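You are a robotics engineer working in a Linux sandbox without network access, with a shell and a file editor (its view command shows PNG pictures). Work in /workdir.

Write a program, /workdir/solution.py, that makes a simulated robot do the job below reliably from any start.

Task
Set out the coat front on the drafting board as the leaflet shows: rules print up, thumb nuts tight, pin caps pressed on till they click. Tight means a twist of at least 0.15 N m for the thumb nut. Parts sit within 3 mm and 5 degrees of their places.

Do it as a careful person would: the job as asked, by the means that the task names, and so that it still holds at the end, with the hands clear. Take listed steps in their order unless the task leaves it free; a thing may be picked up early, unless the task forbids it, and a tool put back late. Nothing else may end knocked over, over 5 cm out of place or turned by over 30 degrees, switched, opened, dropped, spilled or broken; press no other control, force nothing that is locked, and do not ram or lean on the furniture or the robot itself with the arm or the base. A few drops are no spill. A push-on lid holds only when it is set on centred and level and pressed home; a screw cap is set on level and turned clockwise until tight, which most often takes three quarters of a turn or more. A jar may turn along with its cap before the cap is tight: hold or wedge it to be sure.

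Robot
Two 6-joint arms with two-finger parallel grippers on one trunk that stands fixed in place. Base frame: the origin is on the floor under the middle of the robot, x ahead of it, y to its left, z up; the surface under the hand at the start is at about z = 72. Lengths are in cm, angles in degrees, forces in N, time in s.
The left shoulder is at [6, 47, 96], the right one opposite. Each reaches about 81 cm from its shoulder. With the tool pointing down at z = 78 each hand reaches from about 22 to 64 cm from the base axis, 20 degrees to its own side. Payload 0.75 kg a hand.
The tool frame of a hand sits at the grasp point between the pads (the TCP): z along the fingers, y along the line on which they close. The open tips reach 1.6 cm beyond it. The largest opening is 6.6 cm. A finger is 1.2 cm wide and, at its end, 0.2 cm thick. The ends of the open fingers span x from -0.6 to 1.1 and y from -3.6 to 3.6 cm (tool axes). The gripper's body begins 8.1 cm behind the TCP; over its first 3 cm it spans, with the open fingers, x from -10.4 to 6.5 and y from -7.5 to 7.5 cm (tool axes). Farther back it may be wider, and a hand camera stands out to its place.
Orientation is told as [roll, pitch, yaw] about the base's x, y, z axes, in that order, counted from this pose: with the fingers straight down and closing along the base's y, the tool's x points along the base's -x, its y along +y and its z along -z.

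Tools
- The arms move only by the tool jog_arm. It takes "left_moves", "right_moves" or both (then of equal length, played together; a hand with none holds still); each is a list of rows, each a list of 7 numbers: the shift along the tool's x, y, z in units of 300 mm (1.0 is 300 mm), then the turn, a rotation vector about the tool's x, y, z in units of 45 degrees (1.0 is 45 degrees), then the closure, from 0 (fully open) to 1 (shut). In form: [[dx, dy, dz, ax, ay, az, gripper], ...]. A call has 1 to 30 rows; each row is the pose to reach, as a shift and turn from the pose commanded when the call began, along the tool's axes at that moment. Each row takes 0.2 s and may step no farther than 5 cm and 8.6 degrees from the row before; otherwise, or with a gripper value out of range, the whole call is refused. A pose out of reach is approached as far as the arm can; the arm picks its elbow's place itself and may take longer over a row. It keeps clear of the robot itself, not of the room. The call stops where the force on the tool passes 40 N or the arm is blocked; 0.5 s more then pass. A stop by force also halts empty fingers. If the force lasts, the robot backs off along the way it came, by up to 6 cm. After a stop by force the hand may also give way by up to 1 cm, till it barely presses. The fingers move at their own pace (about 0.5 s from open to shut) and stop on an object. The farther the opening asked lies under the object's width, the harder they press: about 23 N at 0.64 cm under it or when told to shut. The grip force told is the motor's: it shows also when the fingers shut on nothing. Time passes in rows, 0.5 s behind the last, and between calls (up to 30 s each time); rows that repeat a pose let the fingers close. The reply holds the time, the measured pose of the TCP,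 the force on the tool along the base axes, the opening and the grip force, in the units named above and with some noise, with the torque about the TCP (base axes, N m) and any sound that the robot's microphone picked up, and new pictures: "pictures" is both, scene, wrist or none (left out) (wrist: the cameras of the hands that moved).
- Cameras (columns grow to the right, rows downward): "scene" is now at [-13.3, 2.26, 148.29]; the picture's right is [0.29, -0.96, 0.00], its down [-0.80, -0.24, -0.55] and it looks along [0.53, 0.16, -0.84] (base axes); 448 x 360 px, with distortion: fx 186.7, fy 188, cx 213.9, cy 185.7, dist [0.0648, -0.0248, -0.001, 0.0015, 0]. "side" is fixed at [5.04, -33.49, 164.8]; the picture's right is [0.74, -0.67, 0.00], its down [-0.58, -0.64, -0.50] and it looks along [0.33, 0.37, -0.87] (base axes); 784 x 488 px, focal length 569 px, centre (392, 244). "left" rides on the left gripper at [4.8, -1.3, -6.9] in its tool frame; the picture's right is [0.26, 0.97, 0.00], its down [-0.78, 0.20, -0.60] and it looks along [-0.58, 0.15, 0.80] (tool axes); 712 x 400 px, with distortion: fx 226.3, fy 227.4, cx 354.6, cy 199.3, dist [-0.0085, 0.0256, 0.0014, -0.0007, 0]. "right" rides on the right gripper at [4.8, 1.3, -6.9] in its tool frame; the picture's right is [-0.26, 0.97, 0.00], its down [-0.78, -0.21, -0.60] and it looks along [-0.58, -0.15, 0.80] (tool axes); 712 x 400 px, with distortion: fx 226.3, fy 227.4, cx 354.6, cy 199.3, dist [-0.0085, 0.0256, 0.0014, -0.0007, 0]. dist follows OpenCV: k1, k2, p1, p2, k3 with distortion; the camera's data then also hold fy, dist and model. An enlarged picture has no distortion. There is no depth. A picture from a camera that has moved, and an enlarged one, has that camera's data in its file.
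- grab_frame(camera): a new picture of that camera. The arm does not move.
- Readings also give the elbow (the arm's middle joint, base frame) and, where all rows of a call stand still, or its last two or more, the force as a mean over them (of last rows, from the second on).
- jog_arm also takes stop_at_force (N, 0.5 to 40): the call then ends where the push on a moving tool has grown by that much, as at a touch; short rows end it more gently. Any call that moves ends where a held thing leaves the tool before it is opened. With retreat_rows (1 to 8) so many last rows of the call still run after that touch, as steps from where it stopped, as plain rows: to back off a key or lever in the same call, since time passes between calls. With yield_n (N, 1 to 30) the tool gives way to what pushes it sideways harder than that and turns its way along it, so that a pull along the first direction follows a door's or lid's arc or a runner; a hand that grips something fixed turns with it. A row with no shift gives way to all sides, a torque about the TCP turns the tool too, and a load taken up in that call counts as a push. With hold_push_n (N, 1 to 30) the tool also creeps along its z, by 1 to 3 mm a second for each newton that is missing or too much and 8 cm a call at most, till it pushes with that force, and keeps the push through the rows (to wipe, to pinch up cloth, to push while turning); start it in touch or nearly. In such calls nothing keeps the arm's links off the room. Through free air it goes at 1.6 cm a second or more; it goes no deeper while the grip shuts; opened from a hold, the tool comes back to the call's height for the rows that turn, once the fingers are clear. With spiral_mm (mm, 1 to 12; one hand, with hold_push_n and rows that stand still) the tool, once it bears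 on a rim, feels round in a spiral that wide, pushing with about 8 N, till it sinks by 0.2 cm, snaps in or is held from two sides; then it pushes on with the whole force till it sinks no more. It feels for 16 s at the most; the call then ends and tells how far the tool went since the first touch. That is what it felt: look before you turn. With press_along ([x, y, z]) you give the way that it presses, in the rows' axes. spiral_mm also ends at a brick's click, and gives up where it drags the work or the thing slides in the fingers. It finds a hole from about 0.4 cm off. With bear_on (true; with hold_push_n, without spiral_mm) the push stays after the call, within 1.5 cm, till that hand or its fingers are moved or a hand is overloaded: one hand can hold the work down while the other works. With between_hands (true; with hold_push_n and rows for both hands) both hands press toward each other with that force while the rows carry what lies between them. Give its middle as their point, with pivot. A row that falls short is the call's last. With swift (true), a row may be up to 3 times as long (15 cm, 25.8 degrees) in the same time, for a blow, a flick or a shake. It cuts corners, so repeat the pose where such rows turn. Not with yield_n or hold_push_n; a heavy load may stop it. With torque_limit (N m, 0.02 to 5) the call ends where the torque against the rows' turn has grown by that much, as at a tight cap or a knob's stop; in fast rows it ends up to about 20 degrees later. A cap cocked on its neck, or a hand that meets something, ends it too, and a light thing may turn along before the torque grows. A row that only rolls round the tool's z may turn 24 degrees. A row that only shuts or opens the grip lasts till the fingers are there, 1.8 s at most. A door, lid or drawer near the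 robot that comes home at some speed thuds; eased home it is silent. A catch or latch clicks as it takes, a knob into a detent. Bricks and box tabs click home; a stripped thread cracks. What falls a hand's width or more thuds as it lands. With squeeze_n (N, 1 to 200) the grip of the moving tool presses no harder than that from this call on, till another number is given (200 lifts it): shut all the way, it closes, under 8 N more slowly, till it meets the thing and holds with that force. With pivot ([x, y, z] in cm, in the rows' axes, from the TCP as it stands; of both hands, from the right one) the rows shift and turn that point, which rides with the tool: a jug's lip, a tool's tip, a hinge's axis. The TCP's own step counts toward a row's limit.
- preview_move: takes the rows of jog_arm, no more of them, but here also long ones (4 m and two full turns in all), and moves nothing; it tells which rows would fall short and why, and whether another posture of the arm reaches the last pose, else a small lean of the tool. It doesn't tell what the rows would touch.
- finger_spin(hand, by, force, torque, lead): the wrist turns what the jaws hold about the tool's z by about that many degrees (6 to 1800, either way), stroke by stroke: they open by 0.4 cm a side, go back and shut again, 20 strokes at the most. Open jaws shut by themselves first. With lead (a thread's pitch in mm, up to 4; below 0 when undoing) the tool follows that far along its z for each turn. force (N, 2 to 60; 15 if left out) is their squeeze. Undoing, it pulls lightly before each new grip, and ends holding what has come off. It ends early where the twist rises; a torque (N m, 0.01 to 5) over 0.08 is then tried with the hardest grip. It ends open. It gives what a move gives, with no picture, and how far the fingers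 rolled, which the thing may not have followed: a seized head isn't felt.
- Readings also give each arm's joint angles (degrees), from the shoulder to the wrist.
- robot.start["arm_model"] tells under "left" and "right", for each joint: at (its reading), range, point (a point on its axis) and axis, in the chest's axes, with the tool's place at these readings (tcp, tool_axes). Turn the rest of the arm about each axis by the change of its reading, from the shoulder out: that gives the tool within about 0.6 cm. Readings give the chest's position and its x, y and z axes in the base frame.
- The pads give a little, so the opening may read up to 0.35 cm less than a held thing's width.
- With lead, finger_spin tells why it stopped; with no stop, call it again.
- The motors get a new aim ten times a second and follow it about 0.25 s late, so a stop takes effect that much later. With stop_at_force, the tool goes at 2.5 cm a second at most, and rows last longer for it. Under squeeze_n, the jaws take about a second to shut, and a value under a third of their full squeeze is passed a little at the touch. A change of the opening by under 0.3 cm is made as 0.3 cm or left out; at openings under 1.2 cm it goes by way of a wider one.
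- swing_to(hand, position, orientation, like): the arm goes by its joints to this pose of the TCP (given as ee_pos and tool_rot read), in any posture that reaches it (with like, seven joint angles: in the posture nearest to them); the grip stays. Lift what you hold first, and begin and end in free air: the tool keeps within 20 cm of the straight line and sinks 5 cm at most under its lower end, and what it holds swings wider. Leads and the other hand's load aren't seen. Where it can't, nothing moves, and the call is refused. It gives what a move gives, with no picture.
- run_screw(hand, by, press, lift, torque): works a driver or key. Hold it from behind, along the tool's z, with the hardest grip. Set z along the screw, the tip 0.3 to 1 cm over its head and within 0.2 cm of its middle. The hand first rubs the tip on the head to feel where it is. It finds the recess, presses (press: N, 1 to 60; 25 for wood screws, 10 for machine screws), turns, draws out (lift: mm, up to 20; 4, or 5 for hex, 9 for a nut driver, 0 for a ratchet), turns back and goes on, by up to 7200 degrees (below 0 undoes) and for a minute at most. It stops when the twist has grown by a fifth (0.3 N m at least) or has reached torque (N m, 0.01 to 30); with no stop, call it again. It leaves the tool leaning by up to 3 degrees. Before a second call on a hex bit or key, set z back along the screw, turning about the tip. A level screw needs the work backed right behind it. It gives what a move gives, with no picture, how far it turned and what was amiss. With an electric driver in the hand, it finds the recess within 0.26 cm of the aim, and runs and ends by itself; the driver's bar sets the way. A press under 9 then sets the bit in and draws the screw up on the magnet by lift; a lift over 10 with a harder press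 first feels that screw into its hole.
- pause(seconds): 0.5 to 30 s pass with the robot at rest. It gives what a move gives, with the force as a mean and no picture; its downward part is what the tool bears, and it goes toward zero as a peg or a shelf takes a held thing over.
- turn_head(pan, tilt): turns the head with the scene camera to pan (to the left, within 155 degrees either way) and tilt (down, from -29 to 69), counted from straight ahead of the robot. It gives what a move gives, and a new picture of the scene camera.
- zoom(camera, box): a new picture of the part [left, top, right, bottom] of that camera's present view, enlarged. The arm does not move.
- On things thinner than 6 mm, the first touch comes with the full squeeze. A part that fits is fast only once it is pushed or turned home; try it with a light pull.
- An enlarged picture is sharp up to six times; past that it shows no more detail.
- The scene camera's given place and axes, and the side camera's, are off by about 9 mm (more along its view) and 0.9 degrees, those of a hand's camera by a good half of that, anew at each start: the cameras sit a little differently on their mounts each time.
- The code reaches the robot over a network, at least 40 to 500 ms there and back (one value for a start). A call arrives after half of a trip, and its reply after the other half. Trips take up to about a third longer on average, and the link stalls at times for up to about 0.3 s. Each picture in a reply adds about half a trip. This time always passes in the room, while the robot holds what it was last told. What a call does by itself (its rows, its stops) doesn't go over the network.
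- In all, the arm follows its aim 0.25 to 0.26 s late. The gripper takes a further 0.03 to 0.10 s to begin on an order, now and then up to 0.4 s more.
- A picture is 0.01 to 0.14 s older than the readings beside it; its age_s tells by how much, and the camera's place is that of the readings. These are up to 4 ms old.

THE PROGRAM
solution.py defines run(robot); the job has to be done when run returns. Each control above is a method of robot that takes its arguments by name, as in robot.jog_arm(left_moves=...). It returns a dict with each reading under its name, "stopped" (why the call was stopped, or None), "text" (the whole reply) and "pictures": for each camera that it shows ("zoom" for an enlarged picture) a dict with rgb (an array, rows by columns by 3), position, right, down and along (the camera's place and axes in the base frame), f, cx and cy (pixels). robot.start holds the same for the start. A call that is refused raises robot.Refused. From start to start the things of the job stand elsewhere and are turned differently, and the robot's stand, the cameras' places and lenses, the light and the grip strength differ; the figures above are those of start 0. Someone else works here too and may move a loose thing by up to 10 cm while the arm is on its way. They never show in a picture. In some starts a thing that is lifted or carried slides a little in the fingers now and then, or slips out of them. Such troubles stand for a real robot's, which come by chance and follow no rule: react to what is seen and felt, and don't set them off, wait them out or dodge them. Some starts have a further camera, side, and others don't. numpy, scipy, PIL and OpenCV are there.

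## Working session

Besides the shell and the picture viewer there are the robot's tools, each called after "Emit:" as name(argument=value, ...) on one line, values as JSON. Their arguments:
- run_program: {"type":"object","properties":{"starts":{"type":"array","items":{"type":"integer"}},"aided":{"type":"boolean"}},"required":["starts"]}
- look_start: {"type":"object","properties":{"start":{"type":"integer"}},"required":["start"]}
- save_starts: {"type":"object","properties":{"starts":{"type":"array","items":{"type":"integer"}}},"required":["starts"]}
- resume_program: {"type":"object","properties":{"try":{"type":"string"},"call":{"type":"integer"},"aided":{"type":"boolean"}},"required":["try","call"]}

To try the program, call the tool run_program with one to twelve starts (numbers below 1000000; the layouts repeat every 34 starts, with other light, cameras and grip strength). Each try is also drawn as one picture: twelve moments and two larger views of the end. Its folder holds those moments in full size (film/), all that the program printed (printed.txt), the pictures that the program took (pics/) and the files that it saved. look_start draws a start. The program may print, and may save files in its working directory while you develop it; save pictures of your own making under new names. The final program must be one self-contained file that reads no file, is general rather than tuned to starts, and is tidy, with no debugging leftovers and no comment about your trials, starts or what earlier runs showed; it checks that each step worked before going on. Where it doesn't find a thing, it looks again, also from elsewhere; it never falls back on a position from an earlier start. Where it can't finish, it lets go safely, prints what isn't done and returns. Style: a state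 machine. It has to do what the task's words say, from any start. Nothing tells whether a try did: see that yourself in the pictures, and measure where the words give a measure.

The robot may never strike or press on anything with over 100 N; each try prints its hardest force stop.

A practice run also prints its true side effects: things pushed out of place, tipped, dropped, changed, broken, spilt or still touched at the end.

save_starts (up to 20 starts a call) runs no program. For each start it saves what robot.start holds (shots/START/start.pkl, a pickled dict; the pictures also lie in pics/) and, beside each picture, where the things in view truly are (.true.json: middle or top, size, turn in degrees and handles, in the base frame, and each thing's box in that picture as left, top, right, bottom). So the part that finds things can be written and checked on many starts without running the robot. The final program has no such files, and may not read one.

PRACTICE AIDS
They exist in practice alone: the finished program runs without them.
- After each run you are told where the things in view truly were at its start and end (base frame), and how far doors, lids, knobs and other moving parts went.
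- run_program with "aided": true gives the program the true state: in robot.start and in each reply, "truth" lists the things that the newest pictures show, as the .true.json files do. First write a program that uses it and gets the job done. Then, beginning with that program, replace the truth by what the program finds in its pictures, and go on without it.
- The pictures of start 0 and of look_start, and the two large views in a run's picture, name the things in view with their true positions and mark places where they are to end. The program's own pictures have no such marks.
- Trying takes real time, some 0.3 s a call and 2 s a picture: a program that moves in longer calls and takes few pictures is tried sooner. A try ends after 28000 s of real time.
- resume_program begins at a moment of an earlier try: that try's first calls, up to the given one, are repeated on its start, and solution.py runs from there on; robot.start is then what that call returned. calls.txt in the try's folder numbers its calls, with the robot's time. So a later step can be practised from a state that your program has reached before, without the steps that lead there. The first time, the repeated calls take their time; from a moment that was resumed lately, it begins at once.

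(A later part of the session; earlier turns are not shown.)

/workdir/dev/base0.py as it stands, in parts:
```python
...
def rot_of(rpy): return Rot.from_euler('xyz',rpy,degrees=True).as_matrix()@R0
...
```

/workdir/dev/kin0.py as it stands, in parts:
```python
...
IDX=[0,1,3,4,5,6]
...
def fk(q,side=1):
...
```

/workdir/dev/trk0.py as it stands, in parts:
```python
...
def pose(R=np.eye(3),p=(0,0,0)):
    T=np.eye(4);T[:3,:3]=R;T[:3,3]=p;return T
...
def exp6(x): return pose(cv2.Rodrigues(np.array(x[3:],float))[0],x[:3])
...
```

```bash
cd /workdir; cat > dev/fr0.py <<'E'
import sys; sys.path.insert(0,'dev')
from kin0 import *
def jac(q,side=1):
    T,fr=fk(q,side);return T,np.array([np.r_[np.cross(a,T[:3,3]-p),a] for p,a in fr]).T
def ik(T,q,side=1):
    q=np.array(q,float)
    for _ in range(20):
        A,J=jac(q,side);e=np.r_[T[:3,3]-A[:3,3],Rot.from_matrix(T[:3,:3]@A[:3,:3].T).as_rotvec()]
        q+=np.degrees(np.linalg.solve(J,e)).clip(-10,10)
    return q
if __name__=='__main__':
  for s in (0,7):
    log=pickle.load(open(f'runs/007_start{s}/log.pkl','rb'));st=pickle.load(open(f'shots/{s}/start.pkl','rb'))
    Ds=[];D=np.eye(4);rs=[]
    for n,k,r,p,t in log:
        if 'left_moves' in k:
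            row=np.array(k['left_moves'][-1]);D=D@exp6(np.r_[row[:3]*30,np.radians(row[3:6]*45)]);Ds.append(D);rs.append(r)
    Q=np.array([ik(pose(rot_of(r['left_tool_rot']),r['left_ee_pos']),np.array(r['left_joint angles'])[IDX]) for r in rs])
    Qr=np.array([np.array(r['left_joint angles'])[IDX] for r in rs]); print('ik-read',(Q-Qr).mean(0),(Q-Qr).std(0))
    C0=pose(rot_of([0,0,0]),st['left_ee_pos'])
    def E(x,idx): return np.array([ik(C0@exp6(x)@Ds[i],Q[i])-Q[i] for i in idx])
    TAU=np.array([jac(q)[1].T@np.r_[np.array(r['left_contact_force'])/100,r['left_ft_torque']] for q,r in zip(Q,rs)])
    idx=range(0,54,2)
    def res(x):
        e=E(x,idx);return np.concatenate([e[:,j]-np.polyval(np.polyfit(TAU[idx,j],e[:,j],1),TAU[idx,j]) for j in range(6)])
    x=least_squares(res,np.zeros(6)).x;print('C0',(C0@exp6(x))[:3,3],np.degrees(x[3:]),st['left_ee_pos'],st['left_tool_rot'])
    e=E(x,range(len(Q)))
    for j in range(6):
        c=np.polyfit(TAU[:,j],e[:,j],1);print(j,'deg/Nm,bias',c,'res',np.std(e[:,j]-np.polyval(c,TAU[:,j])).round(2))
    for i in list(range(1,20))+list(range(55,76 if s else 95)): print(i,'dq',(Q[i]-Q[i-1]).round(2),'e',e[i].round(2),'tau',TAU[i].round(2))
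E
time python3 dev/fr0.py
```

```text
ik-read [-0.   -0.11  0.1  -0.02 -0.01  0.07] [0.03 0.04 0.06 0.06 0.06 0.06]
C0 [ 35.14   3.72 102.79] [ 0.3   0.71 -0.31] [35.06, 3.85, 101.94] [1.2, 0.8, -0.3]
0 deg/Nm,bias [-0.11  0.06] res 0.21
1 deg/Nm,bias [-0.21 -0.56] res 0.51
2 deg/Nm,bias [-0.18 -0.16] res 0.39
3 deg/Nm,bias [0.1  0.85] res 0.17
4 deg/Nm,bias [ 0.06 -0.27] res 0.27
5 deg/Nm,bias [-3.38  0.31] res 0.23
1 dq [ -19.13  -19.39   41.56  -15.96  -31.05 -177.38] e [ 0.17 -0.98  0.01  0.58 -0.05  0.14] tau [ 0.47  0.67 -2.22  0.02 -1.54  0.08]
2 dq [-0.02 -2.2  -0.05  0.88  2.86 -1.08] e [ 0.17 -0.99 -0.82  0.56  0.07  0.02] tau [-0.01  2.36  1.31  0.25 -0.05  0.11]
3 dq [ -0.3   23.32 -39.29  35.54  37.43  -6.29] e [-0.15 -0.53 -0.08  1.22 -0.29  0.84] tau [ 0.86  1.02  3.74 -0.47  2.6  -0.13]
4 dq [-0.02 -2.8  -4.11  0.03  7.85  2.93] e [-0.23 -1.85 -0.57  0.92  0.01  1.02] tau [-0.21  2.24  0.81 -0.33 -0.59 -0.09]
5 dq [ 15.84   0.62  -9.14 -36.    -8.28  33.73] e [-0.09  0.58 -2.07  0.49  0.64  0.38] tau [-0.62  1.58  4.33  0.32  3.38 -0.13]
6 dq [-0.05  4.25  5.47 -0.72 -9.82  2.51] e [ 0.02  0.19 -0.06  0.5  -0.45  1.03] tau [ 0.22 -1.86 -1.32 -0.1  -0.25 -0.08]
7 dq [-21.63   5.91  -4.02  40.58   8.62 -21.18] e [-0.05 -0.41 -0.1   0.94 -0.3   0.05] tau [ 1.46  0.91  3.75 -0.23  3.07  0.1 ]
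8 dq [ 0.01 -1.61 -0.6  -0.    3.39  0.81] e [-0.11 -1.37 -1.62  0.66  0.58  1.2 ] tau [ 0.15  2.51  1.41 -0.32 -0.03 -0.13]
9 dq [  7.48 -37.82  56.02 -24.52 -28.89  23.62] e [ 0.42 -1.37  0.42  0.52  0.12  0.95] tau [-0.22 -0.11 -3.13 -0.13 -1.85 -0.09]
10 dq [ 0.01 -0.73  0.    0.01  0.93  0.1 ] e [ 0.4  -1.28 -0.06  0.5   0.32  0.85] tau [-0.43  0.64 -1.36 -0.22 -1.25 -0.05]
11 dq [ -2.47  18.61 -31.25  -0.02  13.68   7.59] e [-0.53 -0.12 -0.48  0.74 -0.44  0.63] tau [ 0.01  0.82  3.58 -0.14  2.26 -0.16]
12 dq [-0.09  2.98  1.6  -0.03 -5.19  0.04] e [-0.39  0.    0.58  0.79 -1.02  0.59] tau [ 0.7  -1.63 -1.23  0.14 -0.21 -0.12]
13 dq [ -4.03  -2.31  12.09  18.01 -11.76  -2.14] e [-0.28 -1.47  0.43  1.17 -0.44 -0.37] tau [-0.29  0.29 -3.26  0.24 -2.15  0.04]
14 dq [-0.04 -2.32  0.01 -0.41  2.76  0.57] e [-0.28 -1.6  -0.59  0.77  0.09  0.39] tau [ 0.25  2.59  1.39 -0.19 -0.09 -0.09]
15 dq [  0.01   7.1  -14.56 -17.06   8.26  20.28] e [ 0.04  0.06 -0.52  0.44 -0.23  0.87] tau [-0.15  0.8   3.52 -0.11  2.22 -0.12]
16 dq [ 0.01 -4.37 -7.62 -0.03 13.38 -0.03] e [-0.04 -1.35 -0.52  0.42 -0.21  1.  ] tau [ 0.11  2.23  1.28  0.09 -0.06 -0.03]
17 dq [ 2.31 -2.89  1.65 -0.63  0.52 13.85] e [ 0.15 -1.71  0.83  0.67 -0.57  1.05] tau [ 0.24 -0.03 -3.55  0.06 -2.91 -0.11]
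18 dq [-0.01 -0.05  1.88  0.01 -2.26  0.11] e [ 0.18 -0.97  0.59  0.66 -0.65  0.95] tau [-0.56 -1.22 -2.9  -0.23 -1.64 -0.1 ]
19 dq [20.05  4.88 -6.22 -3.85 16.51 31.41] e [ 0.03  0.47 -1.86  0.79  0.63  0.78] tau [ 0.11  0.97  3.56  0.1   2.32 -0.12]
55 dq [-0.03  0.02  0.02 -0.   -0.04 -0.03] e [-0.19 -0.51  0.36  0.88 -0.35 -0.19] tau [ 0.3  -0.75  0.32  0.21  0.38  0.1 ]
56 dq [ 0.02  0.04 -0.04 -0.1   0.07  0.09] e [-0.08 -0.7   0.72  0.97 -0.57 -0.15] tau [-0.35 -1.27 -1.96 -0.04 -0.77  0.07]
57 dq [-0.06 -0.02  0.52  0.07 -0.28 -0.11] e [ 0.11 -0.84  0.5   0.9  -0.43  0.09] tau [-0.03 -0.51 -1.83  0.02 -0.94  0.05]
58 dq [ 0.   -0.03  0.52 -0.01 -0.34  0.01] e [ 0.24 -0.97  0.29  0.92 -0.24  0.21] tau [ 0.35 -0.15 -2.14  0.1  -1.27  0.  ]
59 dq [ 0.01 -0.01  0.41 -0.02 -0.12  0.02] e [ 0.36 -1.12  0.18  0.94 -0.27  0.31] tau [ 0.22  0.27 -2.52  0.08 -1.67 -0.01]
60 dq [ 0.    0.02 -0.06 -0.01  0.18  0.01] e [ 0.23 -0.97 -0.06  0.95 -0.31  0.18] tau [ 0.    1.26  0.24  0.03 -0.35  0.03]
61 dq [ 0.   -0.   -0.02 -0.01  0.16  0.01] e [ 0.1  -0.81 -0.35  0.96 -0.32  0.04] tau [0.14 1.16 1.3  0.1  0.42 0.04]
62 dq [-0.   -0.01 -0.    0.    0.01 -0.  ] e [-0.03 -0.64 -0.65  0.96 -0.19 -0.09] tau [0.38 1.69 1.94 0.27 0.62 0.1 ]
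63 dq [-0.   -0.   -0.56  0.01  0.42 -0.01] e [-0.16 -0.48 -0.41  0.95 -0.45 -0.2 ] tau [-0.17  1.65  2.81  0.02  1.23  0.08]
64 dq [-0.05 -0.03 -0.18  0.02 -0.08 -0.06] e [-0.24 -0.29 -0.54  0.92 -0.23 -0.27] tau [0.11 0.92 2.67 0.15 1.37 0.12]
65 dq [-0.16  0.03 -0.04 -0.    0.01 -0.15] e [-0.21 -0.16 -0.81  0.93 -0.08 -0.24] tau [0.42 1.08 2.56 0.33 1.28 0.16]
66 dq [-0.23  0.   -0.43  0.01  0.29 -0.23] e [-0.11  0.01 -0.69  0.91 -0.22 -0.13] tau [0.55 0.89 3.13 0.34 1.7  0.14]
67 dq [-0.19  0.09 -0.42  0.01  0.19 -0.19] e [-0.05  0.08 -0.59  0.9  -0.26 -0.06] tau [0.35 0.33 3.07 0.22 1.83 0.12]
68 dq [-0.02  0.24 -0.29 -0.    0.05 -0.02] e [-0.16  0.01 -0.62  0.9  -0.16 -0.17] tau [0.33 0.54 3.   0.26 1.76 0.13]
69 dq [-0.18  0.09 -0.19 -0.    0.1  -0.17] e [-0.11  0.09 -0.75  0.9  -0.11 -0.12] tau [-0.01  0.53  3.26  0.1   1.91  0.11]
70 dq [-0.01  0.03 -0.06 -0.    0.03 -0.01] e [ 0.02 -0.11 -0.37  0.9  -0.29  0.01] tau [0.2  0.44 2.8  0.21 1.65 0.13]
71 dq [ 0.01 -0.02 -0.03 -0.07 -0.16  0.06] e [ 0.14 -0.25 -0.02  0.97 -0.28  0.08] tau [ 0.   -0.51 -0.21  0.08  0.11  0.06]
72 dq [-0.03  0.02 -0.01  0.1  -0.07 -0.09] e [ 0.29 -0.44  0.31  0.88 -0.36  0.3 ] tau [ 0.   -0.62 -1.7  -0.02 -0.92  0.  ]
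73 dq [ 0.04  0.01  0.22 -0.01 -0.09  0.05] e [ 0.38 -0.61  0.4   0.89 -0.42  0.37] tau [ 0.06 -0.5  -2.01 -0.09 -1.1  -0.11]
74 dq [ 0.11 -0.07  0.31 -0.01 -0.1   0.02] e [ 0.4  -0.71  0.41  0.91 -0.47  0.48] tau [-0.19 -0.6  -2.05 -0.2  -1.06 -0.15]
75 dq [-0.01  0.05  0.09 -0.01  0.01 -0.  ] e [ 0.27 -0.9   0.6   0.93 -0.61  0.33] tau [-0.14 -0.56 -2.4  -0.08 -1.31 -0.03]
76 dq [-0.   -0.01  0.55  0.07 -0.32 -0.05] e [ 0.13 -1.02  0.32  0.86 -0.42  0.24] tau [-0.27  0.08 -2.36 -0.05 -1.51 -0.  ]
77 dq [ 0.05  0.03  0.17 -0.11  0.01  0.12] e [-0.07 -1.2   0.42  0.97 -0.56 -0.03] tau [-0.02  0.08 -3.12  0.09 -2.    0.09]
78 dq [-0.08 -0.04  0.23  0.   -0.19  0.02] e [-0.13 -1.29  0.46  0.98 -0.5  -0.2 ] tau [ 0.15  0.3  -2.68  0.17 -1.79  0.1 ]
79 dq [-0.21 -0.15  0.53  0.06 -0.16 -0.25] e [-0.07 -1.28  0.2   0.91 -0.46 -0.1 ] tau [-0.13  0.01 -3.38  0.1  -2.15  0.15]
80 dq [-0.01 -0.02  0.02 -0.    0.   -0.01] e [ 0.09 -1.12 -0.09  0.91 -0.34  0.06] tau [-0.12  0.92 -1.32  0.08 -1.26  0.1 ]
81 dq [ 0.01 -0.02 -0.   -0.02  0.17  0.02] e [ 0.22 -0.96 -0.36  0.92 -0.38  0.19] tau [-0.3   1.6   0.7  -0.1  -0.16 -0.  ]
82 dq [-0.   -0.04  0.04 -0.    0.01 -0.  ] e [ 0.37 -0.77 -0.67  0.92 -0.25  0.35] tau [-0.21  1.77  1.85 -0.08  0.52  0.  ]
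83 dq [ 0.02  0.05 -0.57  0.03  0.23  0.  ] e [ 0.5  -0.69 -0.37  0.89 -0.35  0.49] tau [-0.67  1.45  2.31 -0.27  0.95 -0.04]
84 dq [ 0.11 -0.01 -0.18 -0.07 -0.02  0.06] e [ 0.53 -0.53 -0.47  0.95 -0.2   0.58] tau [ 0.19  1.39  2.75 -0.07  1.24 -0.14]
85 dq [ 0.24 -0.05 -0.22  0.02  0.12  0.22] e [ 0.44 -0.34 -0.53  0.93 -0.18  0.51] tau [ 0.29  0.74  2.77 -0.05  1.5  -0.14]
86 dq [ 0.01  0.02 -0.33  0.    0.32  0.01] e [ 0.57 -0.22 -0.48  0.93 -0.36  0.64] tau [ 0.02  0.62  2.75 -0.09  1.53 -0.1 ]
87 dq [ 0.35  0.03 -0.35 -0.07  0.11  0.4 ] e [ 0.36 -0.1  -0.4   0.99 -0.34  0.4 ] tau [-0.08  0.81  2.91 -0.1   1.56 -0.05]
88 dq [ 0.03  0.08 -0.21  0.1   0.06 -0.03] e [ 0.48 -0.04 -0.48  0.89 -0.26  0.57] tau [-0.63  0.58  3.14 -0.35  1.82 -0.12]
89 dq [ 0.22  0.07 -0.23  0.    0.16  0.21] e [ 0.41  0.04 -0.53  0.89 -0.29  0.51] tau [-0.24  0.77  3.52 -0.21  1.99 -0.12]
90 dq [ 0.03  0.02 -0.04 -0.08 -0.05  0.09] e [ 0.23 -0.13 -0.2   0.97 -0.37  0.27] tau [-0.23 -0.67  1.28 -0.13  1.17 -0.04]
91 dq [0. 0. 0. 0. 0. 0.] e [ 0.09 -0.27  0.08  0.98 -0.51  0.13] tau [-0.02 -0.19  0.29 -0.02  0.29  0.02]
92 dq [-0.07  0.01  0.01  0.01 -0.16 -0.08] e [ 0.02 -0.42  0.35  0.97 -0.48  0.06] tau [ 0.06 -0.96 -1.83  0.07 -0.81  0.04]
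93 dq [-0.    0.02  0.29  0.07 -0.09 -0.05] e [-0.12 -0.59  0.34  0.9  -0.53 -0.04] tau [ 0.08 -0.86 -2.29  0.14 -1.11  0.1 ]
94 dq [-0.25  0.    0.19 -0.   -0.2  -0.15] e [-0.02 -0.73  0.42  0.9  -0.46 -0.04] tau [ 0.17 -0.82 -2.03  0.17 -1.    0.12]
ik-read [ 0.   -0.12  0.09 -0.02 -0.    0.07] [0.04 0.04 0.05 0.06 0.06 0.06]
C0 [ 30.09  15.72 105.74] [-0.09  0.18  2.54] [31.16, 16.84, 105.33] [0.9, 0.8, -0.2]
0 deg/Nm,bias [-0.29  2.29] res 0.22
1 deg/Nm,bias [-0.32 -0.06] res 0.43
2 deg/Nm,bias [-0.16 -0.67] res 0.28
3 deg/Nm,bias [-0.2   0.03] res 0.14
4 deg/Nm,bias [ 0.04 -0.2 ] res 0.25
5 deg/Nm,bias [-1.84 -0.03] res 0.26
1 dq [ -25.31   -6.15   17.2   -14.82  -22.23 -183.37] e [ 1.99 -0.59 -0.56 -0.18 -0.18 -0.14] tau [ 0.92  0.78 -1.57  0.21 -1.16  0.05]
2 dq [-0.   -2.25 -0.48  1.12  3.26 -1.41] e [ 2.01 -0.93 -0.98 -0.07 -0.06 -0.23] tau [0.44 1.92 1.72 0.28 0.28 0.03]
3 dq [  1.96  19.69 -30.39  32.22  37.58  -5.02] e [ 2.57  0.26 -1.3   0.46  0.25  0.28] tau [ 0.29  0.26  2.91 -0.53  1.83 -0.16]
4 dq [ 0.04 -4.1  -3.48 -0.29  8.36  2.98] e [ 2.48 -0.98 -1.63  0.17  0.57  0.23] tau [ 0.07  2.    0.96 -0.27 -0.47 -0.13]
5 dq [ 19.61  -3.09  -2.19 -34.58 -15.15  42.01] e [ 2.42  0.28 -0.88 -0.23 -0.59  0.08] tau [-0.79  0.33  3.1   0.11  2.17 -0.06]
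6 dq [  0.06   5.75   4.84  -1.85 -10.91   3.69] e [ 2.34  0.5  -0.62 -0.17 -0.24  0.13] tau [ 0.16 -1.76 -1.28 -0.2  -0.17 -0.08]
7 dq [-24.71  10.11 -11.57  41.49  17.4  -32.29] e [ 2.26  0.1  -1.38  0.3   0.35 -0.02] tau [ 1.07  0.5   3.49 -0.31  2.42  0.05]
8 dq [-0.04 -2.63 -2.53 -0.33  6.05  2.18] e [ 2.27 -1.44 -1.35  0.04  0.44  0.47] tau [-0.03  1.92  0.57 -0.19 -0.61 -0.1 ]
9 dq [  2.81 -17.44  21.31 -23.   -18.52  20.96] e [ 2.77 -1.11 -0.24 -0.09  0.08  0.62] tau [ 0.05 -0.16 -3.47  0.   -2.24 -0.08]
10 dq [ 0.06  1.86  2.38  0.02 -5.46  0.04] e [ 2.7   0.7   0.01 -0.12 -0.77  0.59] tau [-0.6  -1.29 -1.01 -0.23 -0.13 -0.05]
11 dq [-4.05  0.48  7.08 18.59 -3.01 -4.47] e [ 2.17  0.55 -0.31  0.25 -0.33 -0.34] tau [ 0.16 -1.3  -0.98  0.24  0.01  0.07]
12 dq [-0.03 -6.14 -3.79 -2.   11.04  3.76] e [ 2.18 -0.69 -1.05  0.03  0.    0.13] tau [ 0.33  1.92  1.24 -0.08 -0.12 -0.06]
13 dq [ -5.55   9.54 -17.28  10.3    4.78   2.78] e [ 2.24  0.61 -1.09  0.33 -0.58  0.28] tau [ 0.44  0.55  3.33 -0.66  2.11 -0.05]
14 dq [ 0.01 -0.02 -0.21 -0.04  0.2   0.12] e [ 2.23  0.45 -1.1   0.3  -0.43  0.35] tau [ 1.08  0.4   2.87 -0.41  1.9  -0.16]
15 dq [  3.93  -0.02  -3.26 -26.7    3.14  26.28] e [ 2.59 -0.37 -0.55  0.02 -0.36  0.16] tau [-0.42  0.55  1.14 -0.2   0.54 -0.1 ]
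16 dq [  0.04   4.58   4.91   0.05 -10.34   0.  ] e [ 2.55  0.31 -0.24 -0.01 -0.49  0.13] tau [ 0.09 -1.51 -0.65  0.1   0.21  0.02]
17 dq [ 3.   -1.5  10.13 -0.21 -6.85 13.2 ] e [ 2.26 -0.77 -0.27 -0.01 -0.69  0.13] tau [-0.11  0.24 -3.25 -0.05 -2.21 -0.07]
18 dq [-0.07 -9.58 -7.38  0.05 17.41  0.21] e [ 2.33 -0.99 -0.75 -0.06 -0.43 -0.09] tau [-0.49  2.17  0.95 -0.24 -0.39 -0.02]
19 dq [ 1.76 -3.2   3.04 -0.17 -2.29 12.81] e [ 2.44 -0.62 -0.38  0.02 -0.46  0.19] tau [ 0.18  0.18 -2.83 -0.1  -1.99 -0.12]
55 dq [ 0.04  0.02 -0.01 -0.13  0.04  0.14] e [ 2.68  0.24 -0.31 -0.   -0.3   0.31] tau [-0.36 -0.92 -1.38 -0.08 -0.51  0.02]
56 dq [-0.01  0.04  0.25  0.03 -0.07 -0.03] e [ 2.81  0.04 -0.25 -0.03 -0.37  0.47] tau [-0.49 -0.95 -1.87 -0.24 -0.73 -0.06]
57 dq [ 0.17 -0.04  0.25  0.   -0.21  0.17] e [ 2.77 -0.09 -0.2  -0.03 -0.31  0.43] tau [-0.33 -0.76 -1.49 -0.14 -0.55 -0.05]
58 dq [ 0.24  0.01  0.25  0.08 -0.17  0.18] e [ 2.65 -0.26 -0.14 -0.12 -0.28  0.37] tau [-0.46 -0.34 -1.66 -0.19 -0.82 -0.05]
59 dq [ 0.08 -0.06  0.32 -0.13 -0.21  0.18] e [ 2.7  -0.36 -0.17  0.01 -0.21  0.32] tau [-0.5  -0.68 -1.8  -0.24 -0.79 -0.07]
60 dq [ 0.01  0.    0.02  0.   -0.03  0.01] e [ 2.56 -0.2  -0.49  0.01 -0.04  0.19] tau [-0.5  -0.2  -0.5  -0.22 -0.23 -0.06]
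61 dq [ 0.02  0.04 -0.07  0.03  0.25 -0.01] e [ 2.42 -0.08 -0.72 -0.02 -0.15  0.07] tau [-0.21  0.77  1.43 -0.06  0.52 -0.01]
62 dq [-0.02  0.03 -0.14  0.08  0.2  -0.08] e [ 2.32  0.06 -0.89 -0.1  -0.21  0.03] tau [-0.08  0.78  2.33  0.01  1.07  0.03]
63 dq [ 0.05 -0.01 -0.36 -0.08  0.29  0.11] e [ 2.15  0.23 -0.83 -0.02 -0.35 -0.2 ] tau [-0.08  0.39  2.31  0.11  1.18  0.11]
64 dq [-0.04  0.   -0.33  0.05  0.19 -0.08] e [ 2.07  0.39 -0.81 -0.07 -0.4  -0.25] tau [0.05 0.54 2.74 0.2  1.41 0.13]
65 dq [-0.08  0.24 -0.19 -0.   -0.05 -0.08] e [ 2.03  0.32 -0.93 -0.07 -0.2  -0.29] tau [0.54 0.22 2.39 0.39 1.36 0.14]
66 dq [-0.01  0.09 -0.35 -0.08  0.17  0.05] e [ 1.92  0.38 -0.88  0.01 -0.23 -0.46] tau [0.12 0.23 2.77 0.19 1.52 0.11]
67 dq [-0.17  0.26 -0.22 -0.   -0.04 -0.16] e [ 1.97  0.29 -0.97  0.02 -0.05 -0.42] tau [0.11 0.63 3.03 0.2  1.58 0.13]
68 dq [-0.13  0.08 -0.3  -0.    0.22 -0.13] e [ 1.98  0.37 -0.98  0.02 -0.13 -0.4 ] tau [0.53 0.59 2.92 0.35 1.51 0.13]
69 dq [-0.18  0.16 -0.12  0.07  0.05 -0.23] e [ 2.04  0.38 -1.17 -0.06 -0.03 -0.29] tau [0.29 0.21 2.53 0.24 1.44 0.09]
70 dq [-0.03  0.01 -0.01  0.05 -0.13 -0.07] e [ 2.19  0.21 -0.85 -0.11 -0.04 -0.1 ] tau [-0.21  0.03  1.35  0.08  0.88  0.12]
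71 dq [-0.    0.01  0.    0.   -0.02 -0.  ] e [ 2.31  0.03 -0.54 -0.11 -0.17  0.02] tau [ 0.06 -0.14  0.62  0.13  0.36  0.09]
72 dq [-0.01 -0.01  0.01 -0.   -0.01 -0.01] e [ 2.44 -0.12 -0.24 -0.11 -0.31  0.15] tau [-0.2  -0.77 -1.33 -0.08 -0.47 -0.02]
73 dq [ 0.04  0.06  0.17 -0.1   0.04  0.11] e [ 2.52 -0.35 -0.11 -0.01 -0.49  0.16] tau [-0.16 -0.2  -1.76 -0.05 -0.92  0.01]
74 dq [ 0.01 -0.15  0.6  -0.   -0.45  0.01] e [ 2.63 -0.37 -0.4  -0.01 -0.19  0.27] tau [ 0.05  0.06 -2.18 -0.05 -1.28 -0.08]
75 dq [ 0.01  0.05  0.08 -0.   -0.13  0.01] e [ 2.42 -0.52 -0.29 -0.01 -0.14  0.06] tau [-0.31  0.13 -2.05 -0.07 -1.27  0.03]
real	0m15.295s
user	0m15.433s
sys	0m0.044s
```

```bash
cd /workdir; cat > dev/base1.py <<'E'
import numpy as np, pickle, time, cv2
from scipy.spatial.transform import Rotation as Rot
np.set_printoptions(precision=2,suppress=True,linewidth=170)
R0=np.diag([-1.,1.,-1.])
IDX=[0,1,3,4,5,6]
def rot_of(rpy): return Rot.from_euler('xyz',rpy,degrees=True).as_matrix()@R0
def rpy_of(R): return Rot.from_matrix(R@R0).as_euler('xyz',degrees=True)
def down(yaw,tilt=0.):
    return Rot.from_euler('z',yaw,degrees=True).as_matrix()@Rot.from_euler('y',-tilt,degrees=True).as_matrix()@R0
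def pose(R=np.eye(3),p=(0,0,0)):
    T=np.eye(4);T[:3,:3]=R;T[:3,3]=p;return T
def inv(T): return pose(T[:3,:3].T,-T[:3,:3].T@T[:3,3])
def exp6(x): return pose(cv2.Rodrigues(np.array(x[3:],float))[0],x[:3])
def log6(T): return np.r_[T[:3,3],Rot.from_matrix(T[:3,:3]).as_rotvec()]
def rax(a,th): return cv2.Rodrigues(np.array(a)*th)[0]
def fk(q,side=1):
    q=np.radians(q)
    R=rax([0,0,-side*1.],q[0]);p=np.array([6,47.*side,96]);fr=[(p,R[:,2]*-side)]
    R=R@rax([0,1.,0],q[1]);fr.append((p,R[:,1]));p=p+R@[5.955,0,30]
    R=R@rax([0,1.,0],q[2]-np.pi/2);fr.append((p,R[:,1]))
    R=R@rax([-1.*side,0,0],q[3]);fr.append((p,R[:,0]*-side));p=p+R@[30,0,0]
    R=R@rax([0,1.,0],q[4]);fr.append((p,R[:,1]))
    R=R@rax([-1.*side,0,0],q[5]);fr.append((p,R[:,0]*-side));p=p+R@[19.97,0,0]
    return pose(R@np.array([[0,0,1],[0,1,0],[-1,0,0.]]),p),fr
def jac(q,side=1):
    T,fr=fk(q,side);return T,np.array([np.r_[np.cross(a,T[:3,3]-p),a] for p,a in fr]).T
def ik(T,q,side=1):
    q=np.array(q,float)
    for _ in range(20):
        A,J=jac(q,side);e=np.r_[T[:3,3]-A[:3,3],Rot.from_matrix(T[:3,:3]@A[:3,:3].T).as_rotvec()]
        q+=np.degrees(np.linalg.solve(J,e)).clip(-10,10)
    return q
class Bot:
    def __init__(s,robot):
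        s.r=robot; s.last=robot.start; s.grip={'left':0.,'right':0.}; s.log=[]; s.C={h:s.pose(h) for h in s.grip}; s.f=open('out.txt','w'); s.tag=''
    def pose(s,h): return pose(rot_of(s.last[h+'_tool_rot']),s.last[h+'_ee_pos'])
    def q(s,h): return np.array(s.last[h+'_joint angles'])[IDX]
    def p(s,*a): print(*a,file=s.f,flush=True)
    def call(s,name,**k):
        r=getattr(s.r,name)(**k)
        if 'left_ee_pos' in r: s.last=r
        s.log.append((name,k,{a:b for a,b in r.items() if a!='pictures'},{c:{a:b for a,b in p.items() if a!='rgb'} for c,p in r.get('pictures',{}).items()},{h:c.copy() for h,c in s.C.items()},s.tag))
        return r
    def swing(s,h,T):
        s.C[h]=T.copy()
        return s.call('swing_to',hand=h,position=T[:3,3].tolist(),orientation=rpy_of(T[:3,:3]).tolist())
    def go(s,h,T,step=4.,turn=7.5,grip=None,hold=0,**k):
        if grip is not None: s.grip[h]=grip
        while True:
            x=log6(inv(s.C[h])@T);n=int(max(1,np.ceil(np.linalg.norm(x[:3])/step),np.ceil(np.degrees(np.linalg.norm(x[3:]))/turn)))
            xs=[x*min(i+1,n)/n for i in range(n+hold)][:30]
            s.C[h]=s.C[h]@exp6(xs[-1])
            r=s.call('jog_arm',**{h+'_moves':[[float(a) for a in np.r_[x[:3]/30,np.degrees(x[3:])/45,s.grip[h]]] for x in xs]},**k)
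            if n+hold<=30 or r['stopped']: return r
    def show(s,h,tag=''):
        l=s.last
        s.p(tag,'t',l['time'],l[h+'_ee_pos'],l[h+'_tool_rot'],'F',l[h+'_contact_force'],'T',l[h+'_ft_torque'],'op',l[h+'_opening'],l[h+'_grasp_force'],l['stopped'] or '')
    def save(s): pickle.dump(s.log,open('log.pkl','wb'))
E
cat dev/base1.py > solution.py; cat >> solution.py <<'E'
def run(robot):
    b=Bot(robot)
    L='left';Rr='right'
    b.p(b.call('preview_move',left_moves=[[0,0,0,0,0,0,0],[0,0,.1,0,0,0,0],[-1.5,0,0,0,0,0,0]]))
    b.swing(Rr,pose(down(0),(30,-40,100)));b.show(Rr)
    T=pose(down(0),(44,16,82))
    r=b.swing(L,T);b.show(L);b.p(r['text'])
    q=ik(T,b.q(L))
    for j in range(6):
        b.tag=j
        st=[.1,.1,.1,.1,.08,.1][j]
        for sg in [1]*12+[-1]*24+[1]*12:
            q[j]+=sg*st
            b.go(L,fk(q)[0],**({'pictures':'wrist'} if j==5 else {}))
    b.save()
E
```

```text
(no output)
```

Emit:
run_program(starts=[7])

```text
start 7: the program ran to its end; ended at 275 s after 291 calls; force stops 0; side effects: none; picture: runs/008_start7/film.png
truly, at the start (base frame, cm): drafting board middle [40.6, 21.6, 74.2], turned -90.0 degrees; long drafting rule middle [42.6, 59.8, 73.8], turned 2.0 degrees; long drafting rule middle [42.7, 54.7, 73.8], turned 2.0 degrees; top line rule middle [43.0, 44.3, 73.8], turned 2.0 degrees; chest line rule middle [51.0, -6.0, 73.8], turned 0.0 degrees; waist line rule middle [51.0, -1.0, 73.8], turned 0.0 degrees; pocket line rule middle [51.0, -11.0, 73.8], turned 0.0 degrees; lapel rule middle [42.9, 49.5, 73.8], turned 2.0 degrees; armhole template middle [51.6, -18.1, 73.8], turned 0.0 degrees; button peg middle [28.4, -23.4, 73.5], turned -121.0 degrees; button peg middle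 [27.3, -19.6, 73.5], turned 5.0 degrees; thumb nut middle [39.5, -1.5, 73.5], turned 90.0 degrees; thumb nut middle [38.7, -6.3, 73.5], turned -152.0 degrees; thumb nut middle [39.5, -13.5, 73.5], turned 90.0 degrees; thumb nut middle [40.1, -21.2, 73.5], turned -126.0 degrees; pin cap middle [34.8, -0.9, 73.6], turned 90.0 degrees
truly, at the end (base frame, cm): drafting board middle [40.6, 21.6, 74.2], turned -90.0 degrees; long drafting rule middle [42.6, 59.8, 73.8], turned 2.0 degrees; long drafting rule middle [42.7, 54.7, 73.8], turned 2.0 degrees; top line rule middle [43.0, 44.3, 73.8], turned 2.0 degrees; chest line rule middle [51.0, -6.0, 73.8], turned 0.0 degrees; waist line rule middle [51.0, -1.0, 73.8], turned 0.0 degrees; pocket line rule middle [51.0, -11.0, 73.8], turned 0.0 degrees; lapel rule middle [42.9, 49.5, 73.8], turned 2.0 degrees; armhole template middle [51.6, -18.1, 73.8], turned 0.0 degrees; button peg middle [28.4, -23.4, 73.5], turned -121.0 degrees; button peg middle [27.3, -19.6, 73.5], turned 5.0 degrees; thumb nut middle [39.5, -1.5, 73.5], turned 90.0 degrees; thumb nut middle [38.7, -6.3, 73.5], turned -152.0 degrees; thumb nut middle [39.5, -13.5, 73.5], turned 90.0 degrees; thumb nut middle [40.1, -21.2, 73.5], turned -126.0 degrees; pin cap middle [34.8, -0.9, 73.6], turned 90.0 degrees
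```

```bash
cd /workdir; d=$(ls -d runs/*|tail -1); cut -c1-900 $d/out.txt | head -12; cat > tmp/a.py <<E
import sys; sys.path.insert(0,'dev')
from base1 import *
log=pickle.load(open('$d/log.pkl','rb'))
for j in range(6):
    ls=[l for l in log if l[5]==j]
    q0=np.array(ls[0][2]['left_joint angles'])[IDX];T0,J=jac(q0)
    out=[];oth=[]
    for l in ls:
        qc=ik(l[4]['left'],q0);q=np.array(l[2]['left_joint angles'])[IDX]
        if j<5: d=np.degrees((np.array(l[2]['left_ee_pos'])-ls[0][2]['left_ee_pos'])@J[:3,j]/(J[:3,j]@J[:3,j]))
        else: d=np.degrees(np.arcsin(np.cross(ls[0][3]['left']['right'],l[3]['left']['right'])@J[3:,5]))
        out.append((qc[j]-q0[j],d));oth.append(q-q0)
    print(j,'others',np.ptp(oth,axis=0));print(' '.join(f'{a*100:.0f}>{b*100:.0f}' for a,b in out))
E
python3 tmp/a.py
```

```text
{'stopped': None, 'text': 'left hand would fall short: row 3 (row 3: the arm is stretched; short by 26.0 cm and 0.0 degrees; no clear posture reaches the last pose from here)', 'left hand would fall short': 'row 3 (row 3: the arm is stretched; short by 26.0 cm and 0.0 degrees; no clear posture reaches the last pose from here)', 'pictures': {}}
 t 2.0 [30.02, -39.95, 99.58] [-0.3, 0.8, 0.2] F [6.7, 2.5, 2.4] T [-0.11, 0.07, -0.06] op 6.59 0.1 
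 t 3.5 [43.71, 16.1, 81.61] [0.6, 0.6, 0.0] F [0.8, -0.8, 3.2] T [0.03, 0.05, 0.14] op 6.59 0.0 
time: 3.5
left_ee_pos: [43.71, 16.1, 81.61]
left_tool_rot: [0.6, 0.6, 0.0]
left_contact_force: [0.8, -0.8, 3.2]
left_ft_torque: [0.03, 0.05, 0.14]
left_opening: 6.59
left_grasp_force: 0.0
left_joint angles: [39.3, 37.2, 0.0, 82.1, 0.0, 61.6, 39.3]
left_elbow: [23.7, 32.5, 116.3]
0 others [1.8 0.2 0.5 0.2 0.7 0.3]
1>0 11>-0 21>-0 31>5 41>14 51>17 61>30 71>31 81>51 91>60 101>74 111>76 101>77 91>78 81>78 71>78 61>78 51>74 41>71 31>70 21>66 11>46 1>37 -9>27 -19>8 -29>7 -39>-6 -49>-17 -59>-29 -69>-39 -79>-60 -89>-61 -99>-71 -109>-84 -119>-88 -129>-98 -119>-99 -109>-102 -99>-98 -89>-97 -79>-98 -69>-97 -59>-95 -49>-84 -39>-74 -29>-66 -19>-41 -9>-39
1 others [0.3 1.2 0.7 0.4 1.2 0.2]
-75>0 -65>-3 -55>-3 -45>3 -35>9 -25>4 -15>4 -5>7 5>15 15>61 25>76 35>80 25>89 15>87 5>86 -5>86 -15>87 -25>83 -35>82 -45>69 -55>69 -65>70 -75>69 -85>70 -95>70 -105>68 -115>66 -125>57 -135>57 -145>25 -155>24 -165>21 -175>18 -185>3 -195>-26 -205>-34 -195>-36 -185>-33 -175>-37 -165>-41 -155>-42 -145>-25 -135>-25 -125>-27 -115>-27 -105>-30 -95>-30 -85>-29
2 others [0.  0.2 2.6 0.1 1.3 0. ]
-23>0 -13>16 -3>32 7>48 17>59 27>79 37>80 47>103 57>102 67>105 77>107 87>128 77>133 67>137 57>136 47>137 37>129 27>127 17>104 7>101 -3>98 -13>87 -23>53 -33>34 -43>37 -53>31 -63>7 -73>-3 -83>-4 -93>-6 -103>-19 -113>-21 -123>-48 -133>-51 -143>-55 -153>-79 -143>-94 -133>-95 -123>-96 -113>-94 -103>-67 -93>-35 -83>-35 -73>-40 -63>-40 -53>-23 -43>3 -33>20
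3 others [0.  0.1 0.1 2.  0.4 0.3]
20>0 30>10 40>43 50>48 60>47 70>47 80>49 90>58 100>103 110>113 120>113 130>113 120>110 110>110 100>110 90>108 80>97 70>97 60>97 50>96 40>93 30>93 20>-7 10>-5 0>-4 -10>-2 -20>-2 -30>-21 -40>-21 -50>-32 -60>-32 -70>-48 -80>-48 -90>-77 -100>-93 -110>-93 -100>-93 -90>-93 -80>-93 -70>-91 -60>-89 -50>-63 -40>-64 -30>-20 -20>-20 -10>-22 0>-22 10>27
4 others [0.  0.1 0.5 0.1 1.9 0. ]
-4>0 4>0 12>-8 20>-4 28>21 36>28 44>29 52>29 60>81 68>79 76>79 84>79 76>81 68>83 60>79 52>79 44>87 36>83 28>73 20>57 12>39 4>2 -4>4 -12>8 -20>8 -28>-35 -36>-35 -44>-27 -52>-29 -60>-31 -68>-53 -76>-53 -84>-55 -92>-57 -100>-99 -108>-100 -100>-119 -92>-114 -84>-110 -76>-70 -68>-68 -60>-26 -52>-20 -44>-20 -36>-18 -28>-26 -20>41 -12>39
5 others [0.  0.1 0.5 0.4 0.7 1.7]
31>0 41>0 51>25 61>33 71>32 81>56 91>56 101>57 111>55 121>55 131>56 141>56 131>57 121>57 111>57 101>58 91>58 81>59 71>59 61>59 51>59 41>40 31>42 21>43 11>32 1>30 -9>29 -19>29 -29>28 -39>27 -49>-60 -59>-69 -69>-69 -79>-69 -89>-109 -99>-111 -89>-111 -79>-110 -69>-110 -59>-78 -49>-78 -39>-77 -29>-77 -19>-54 -9>-52 1>-30 11>-27 21>-26
```

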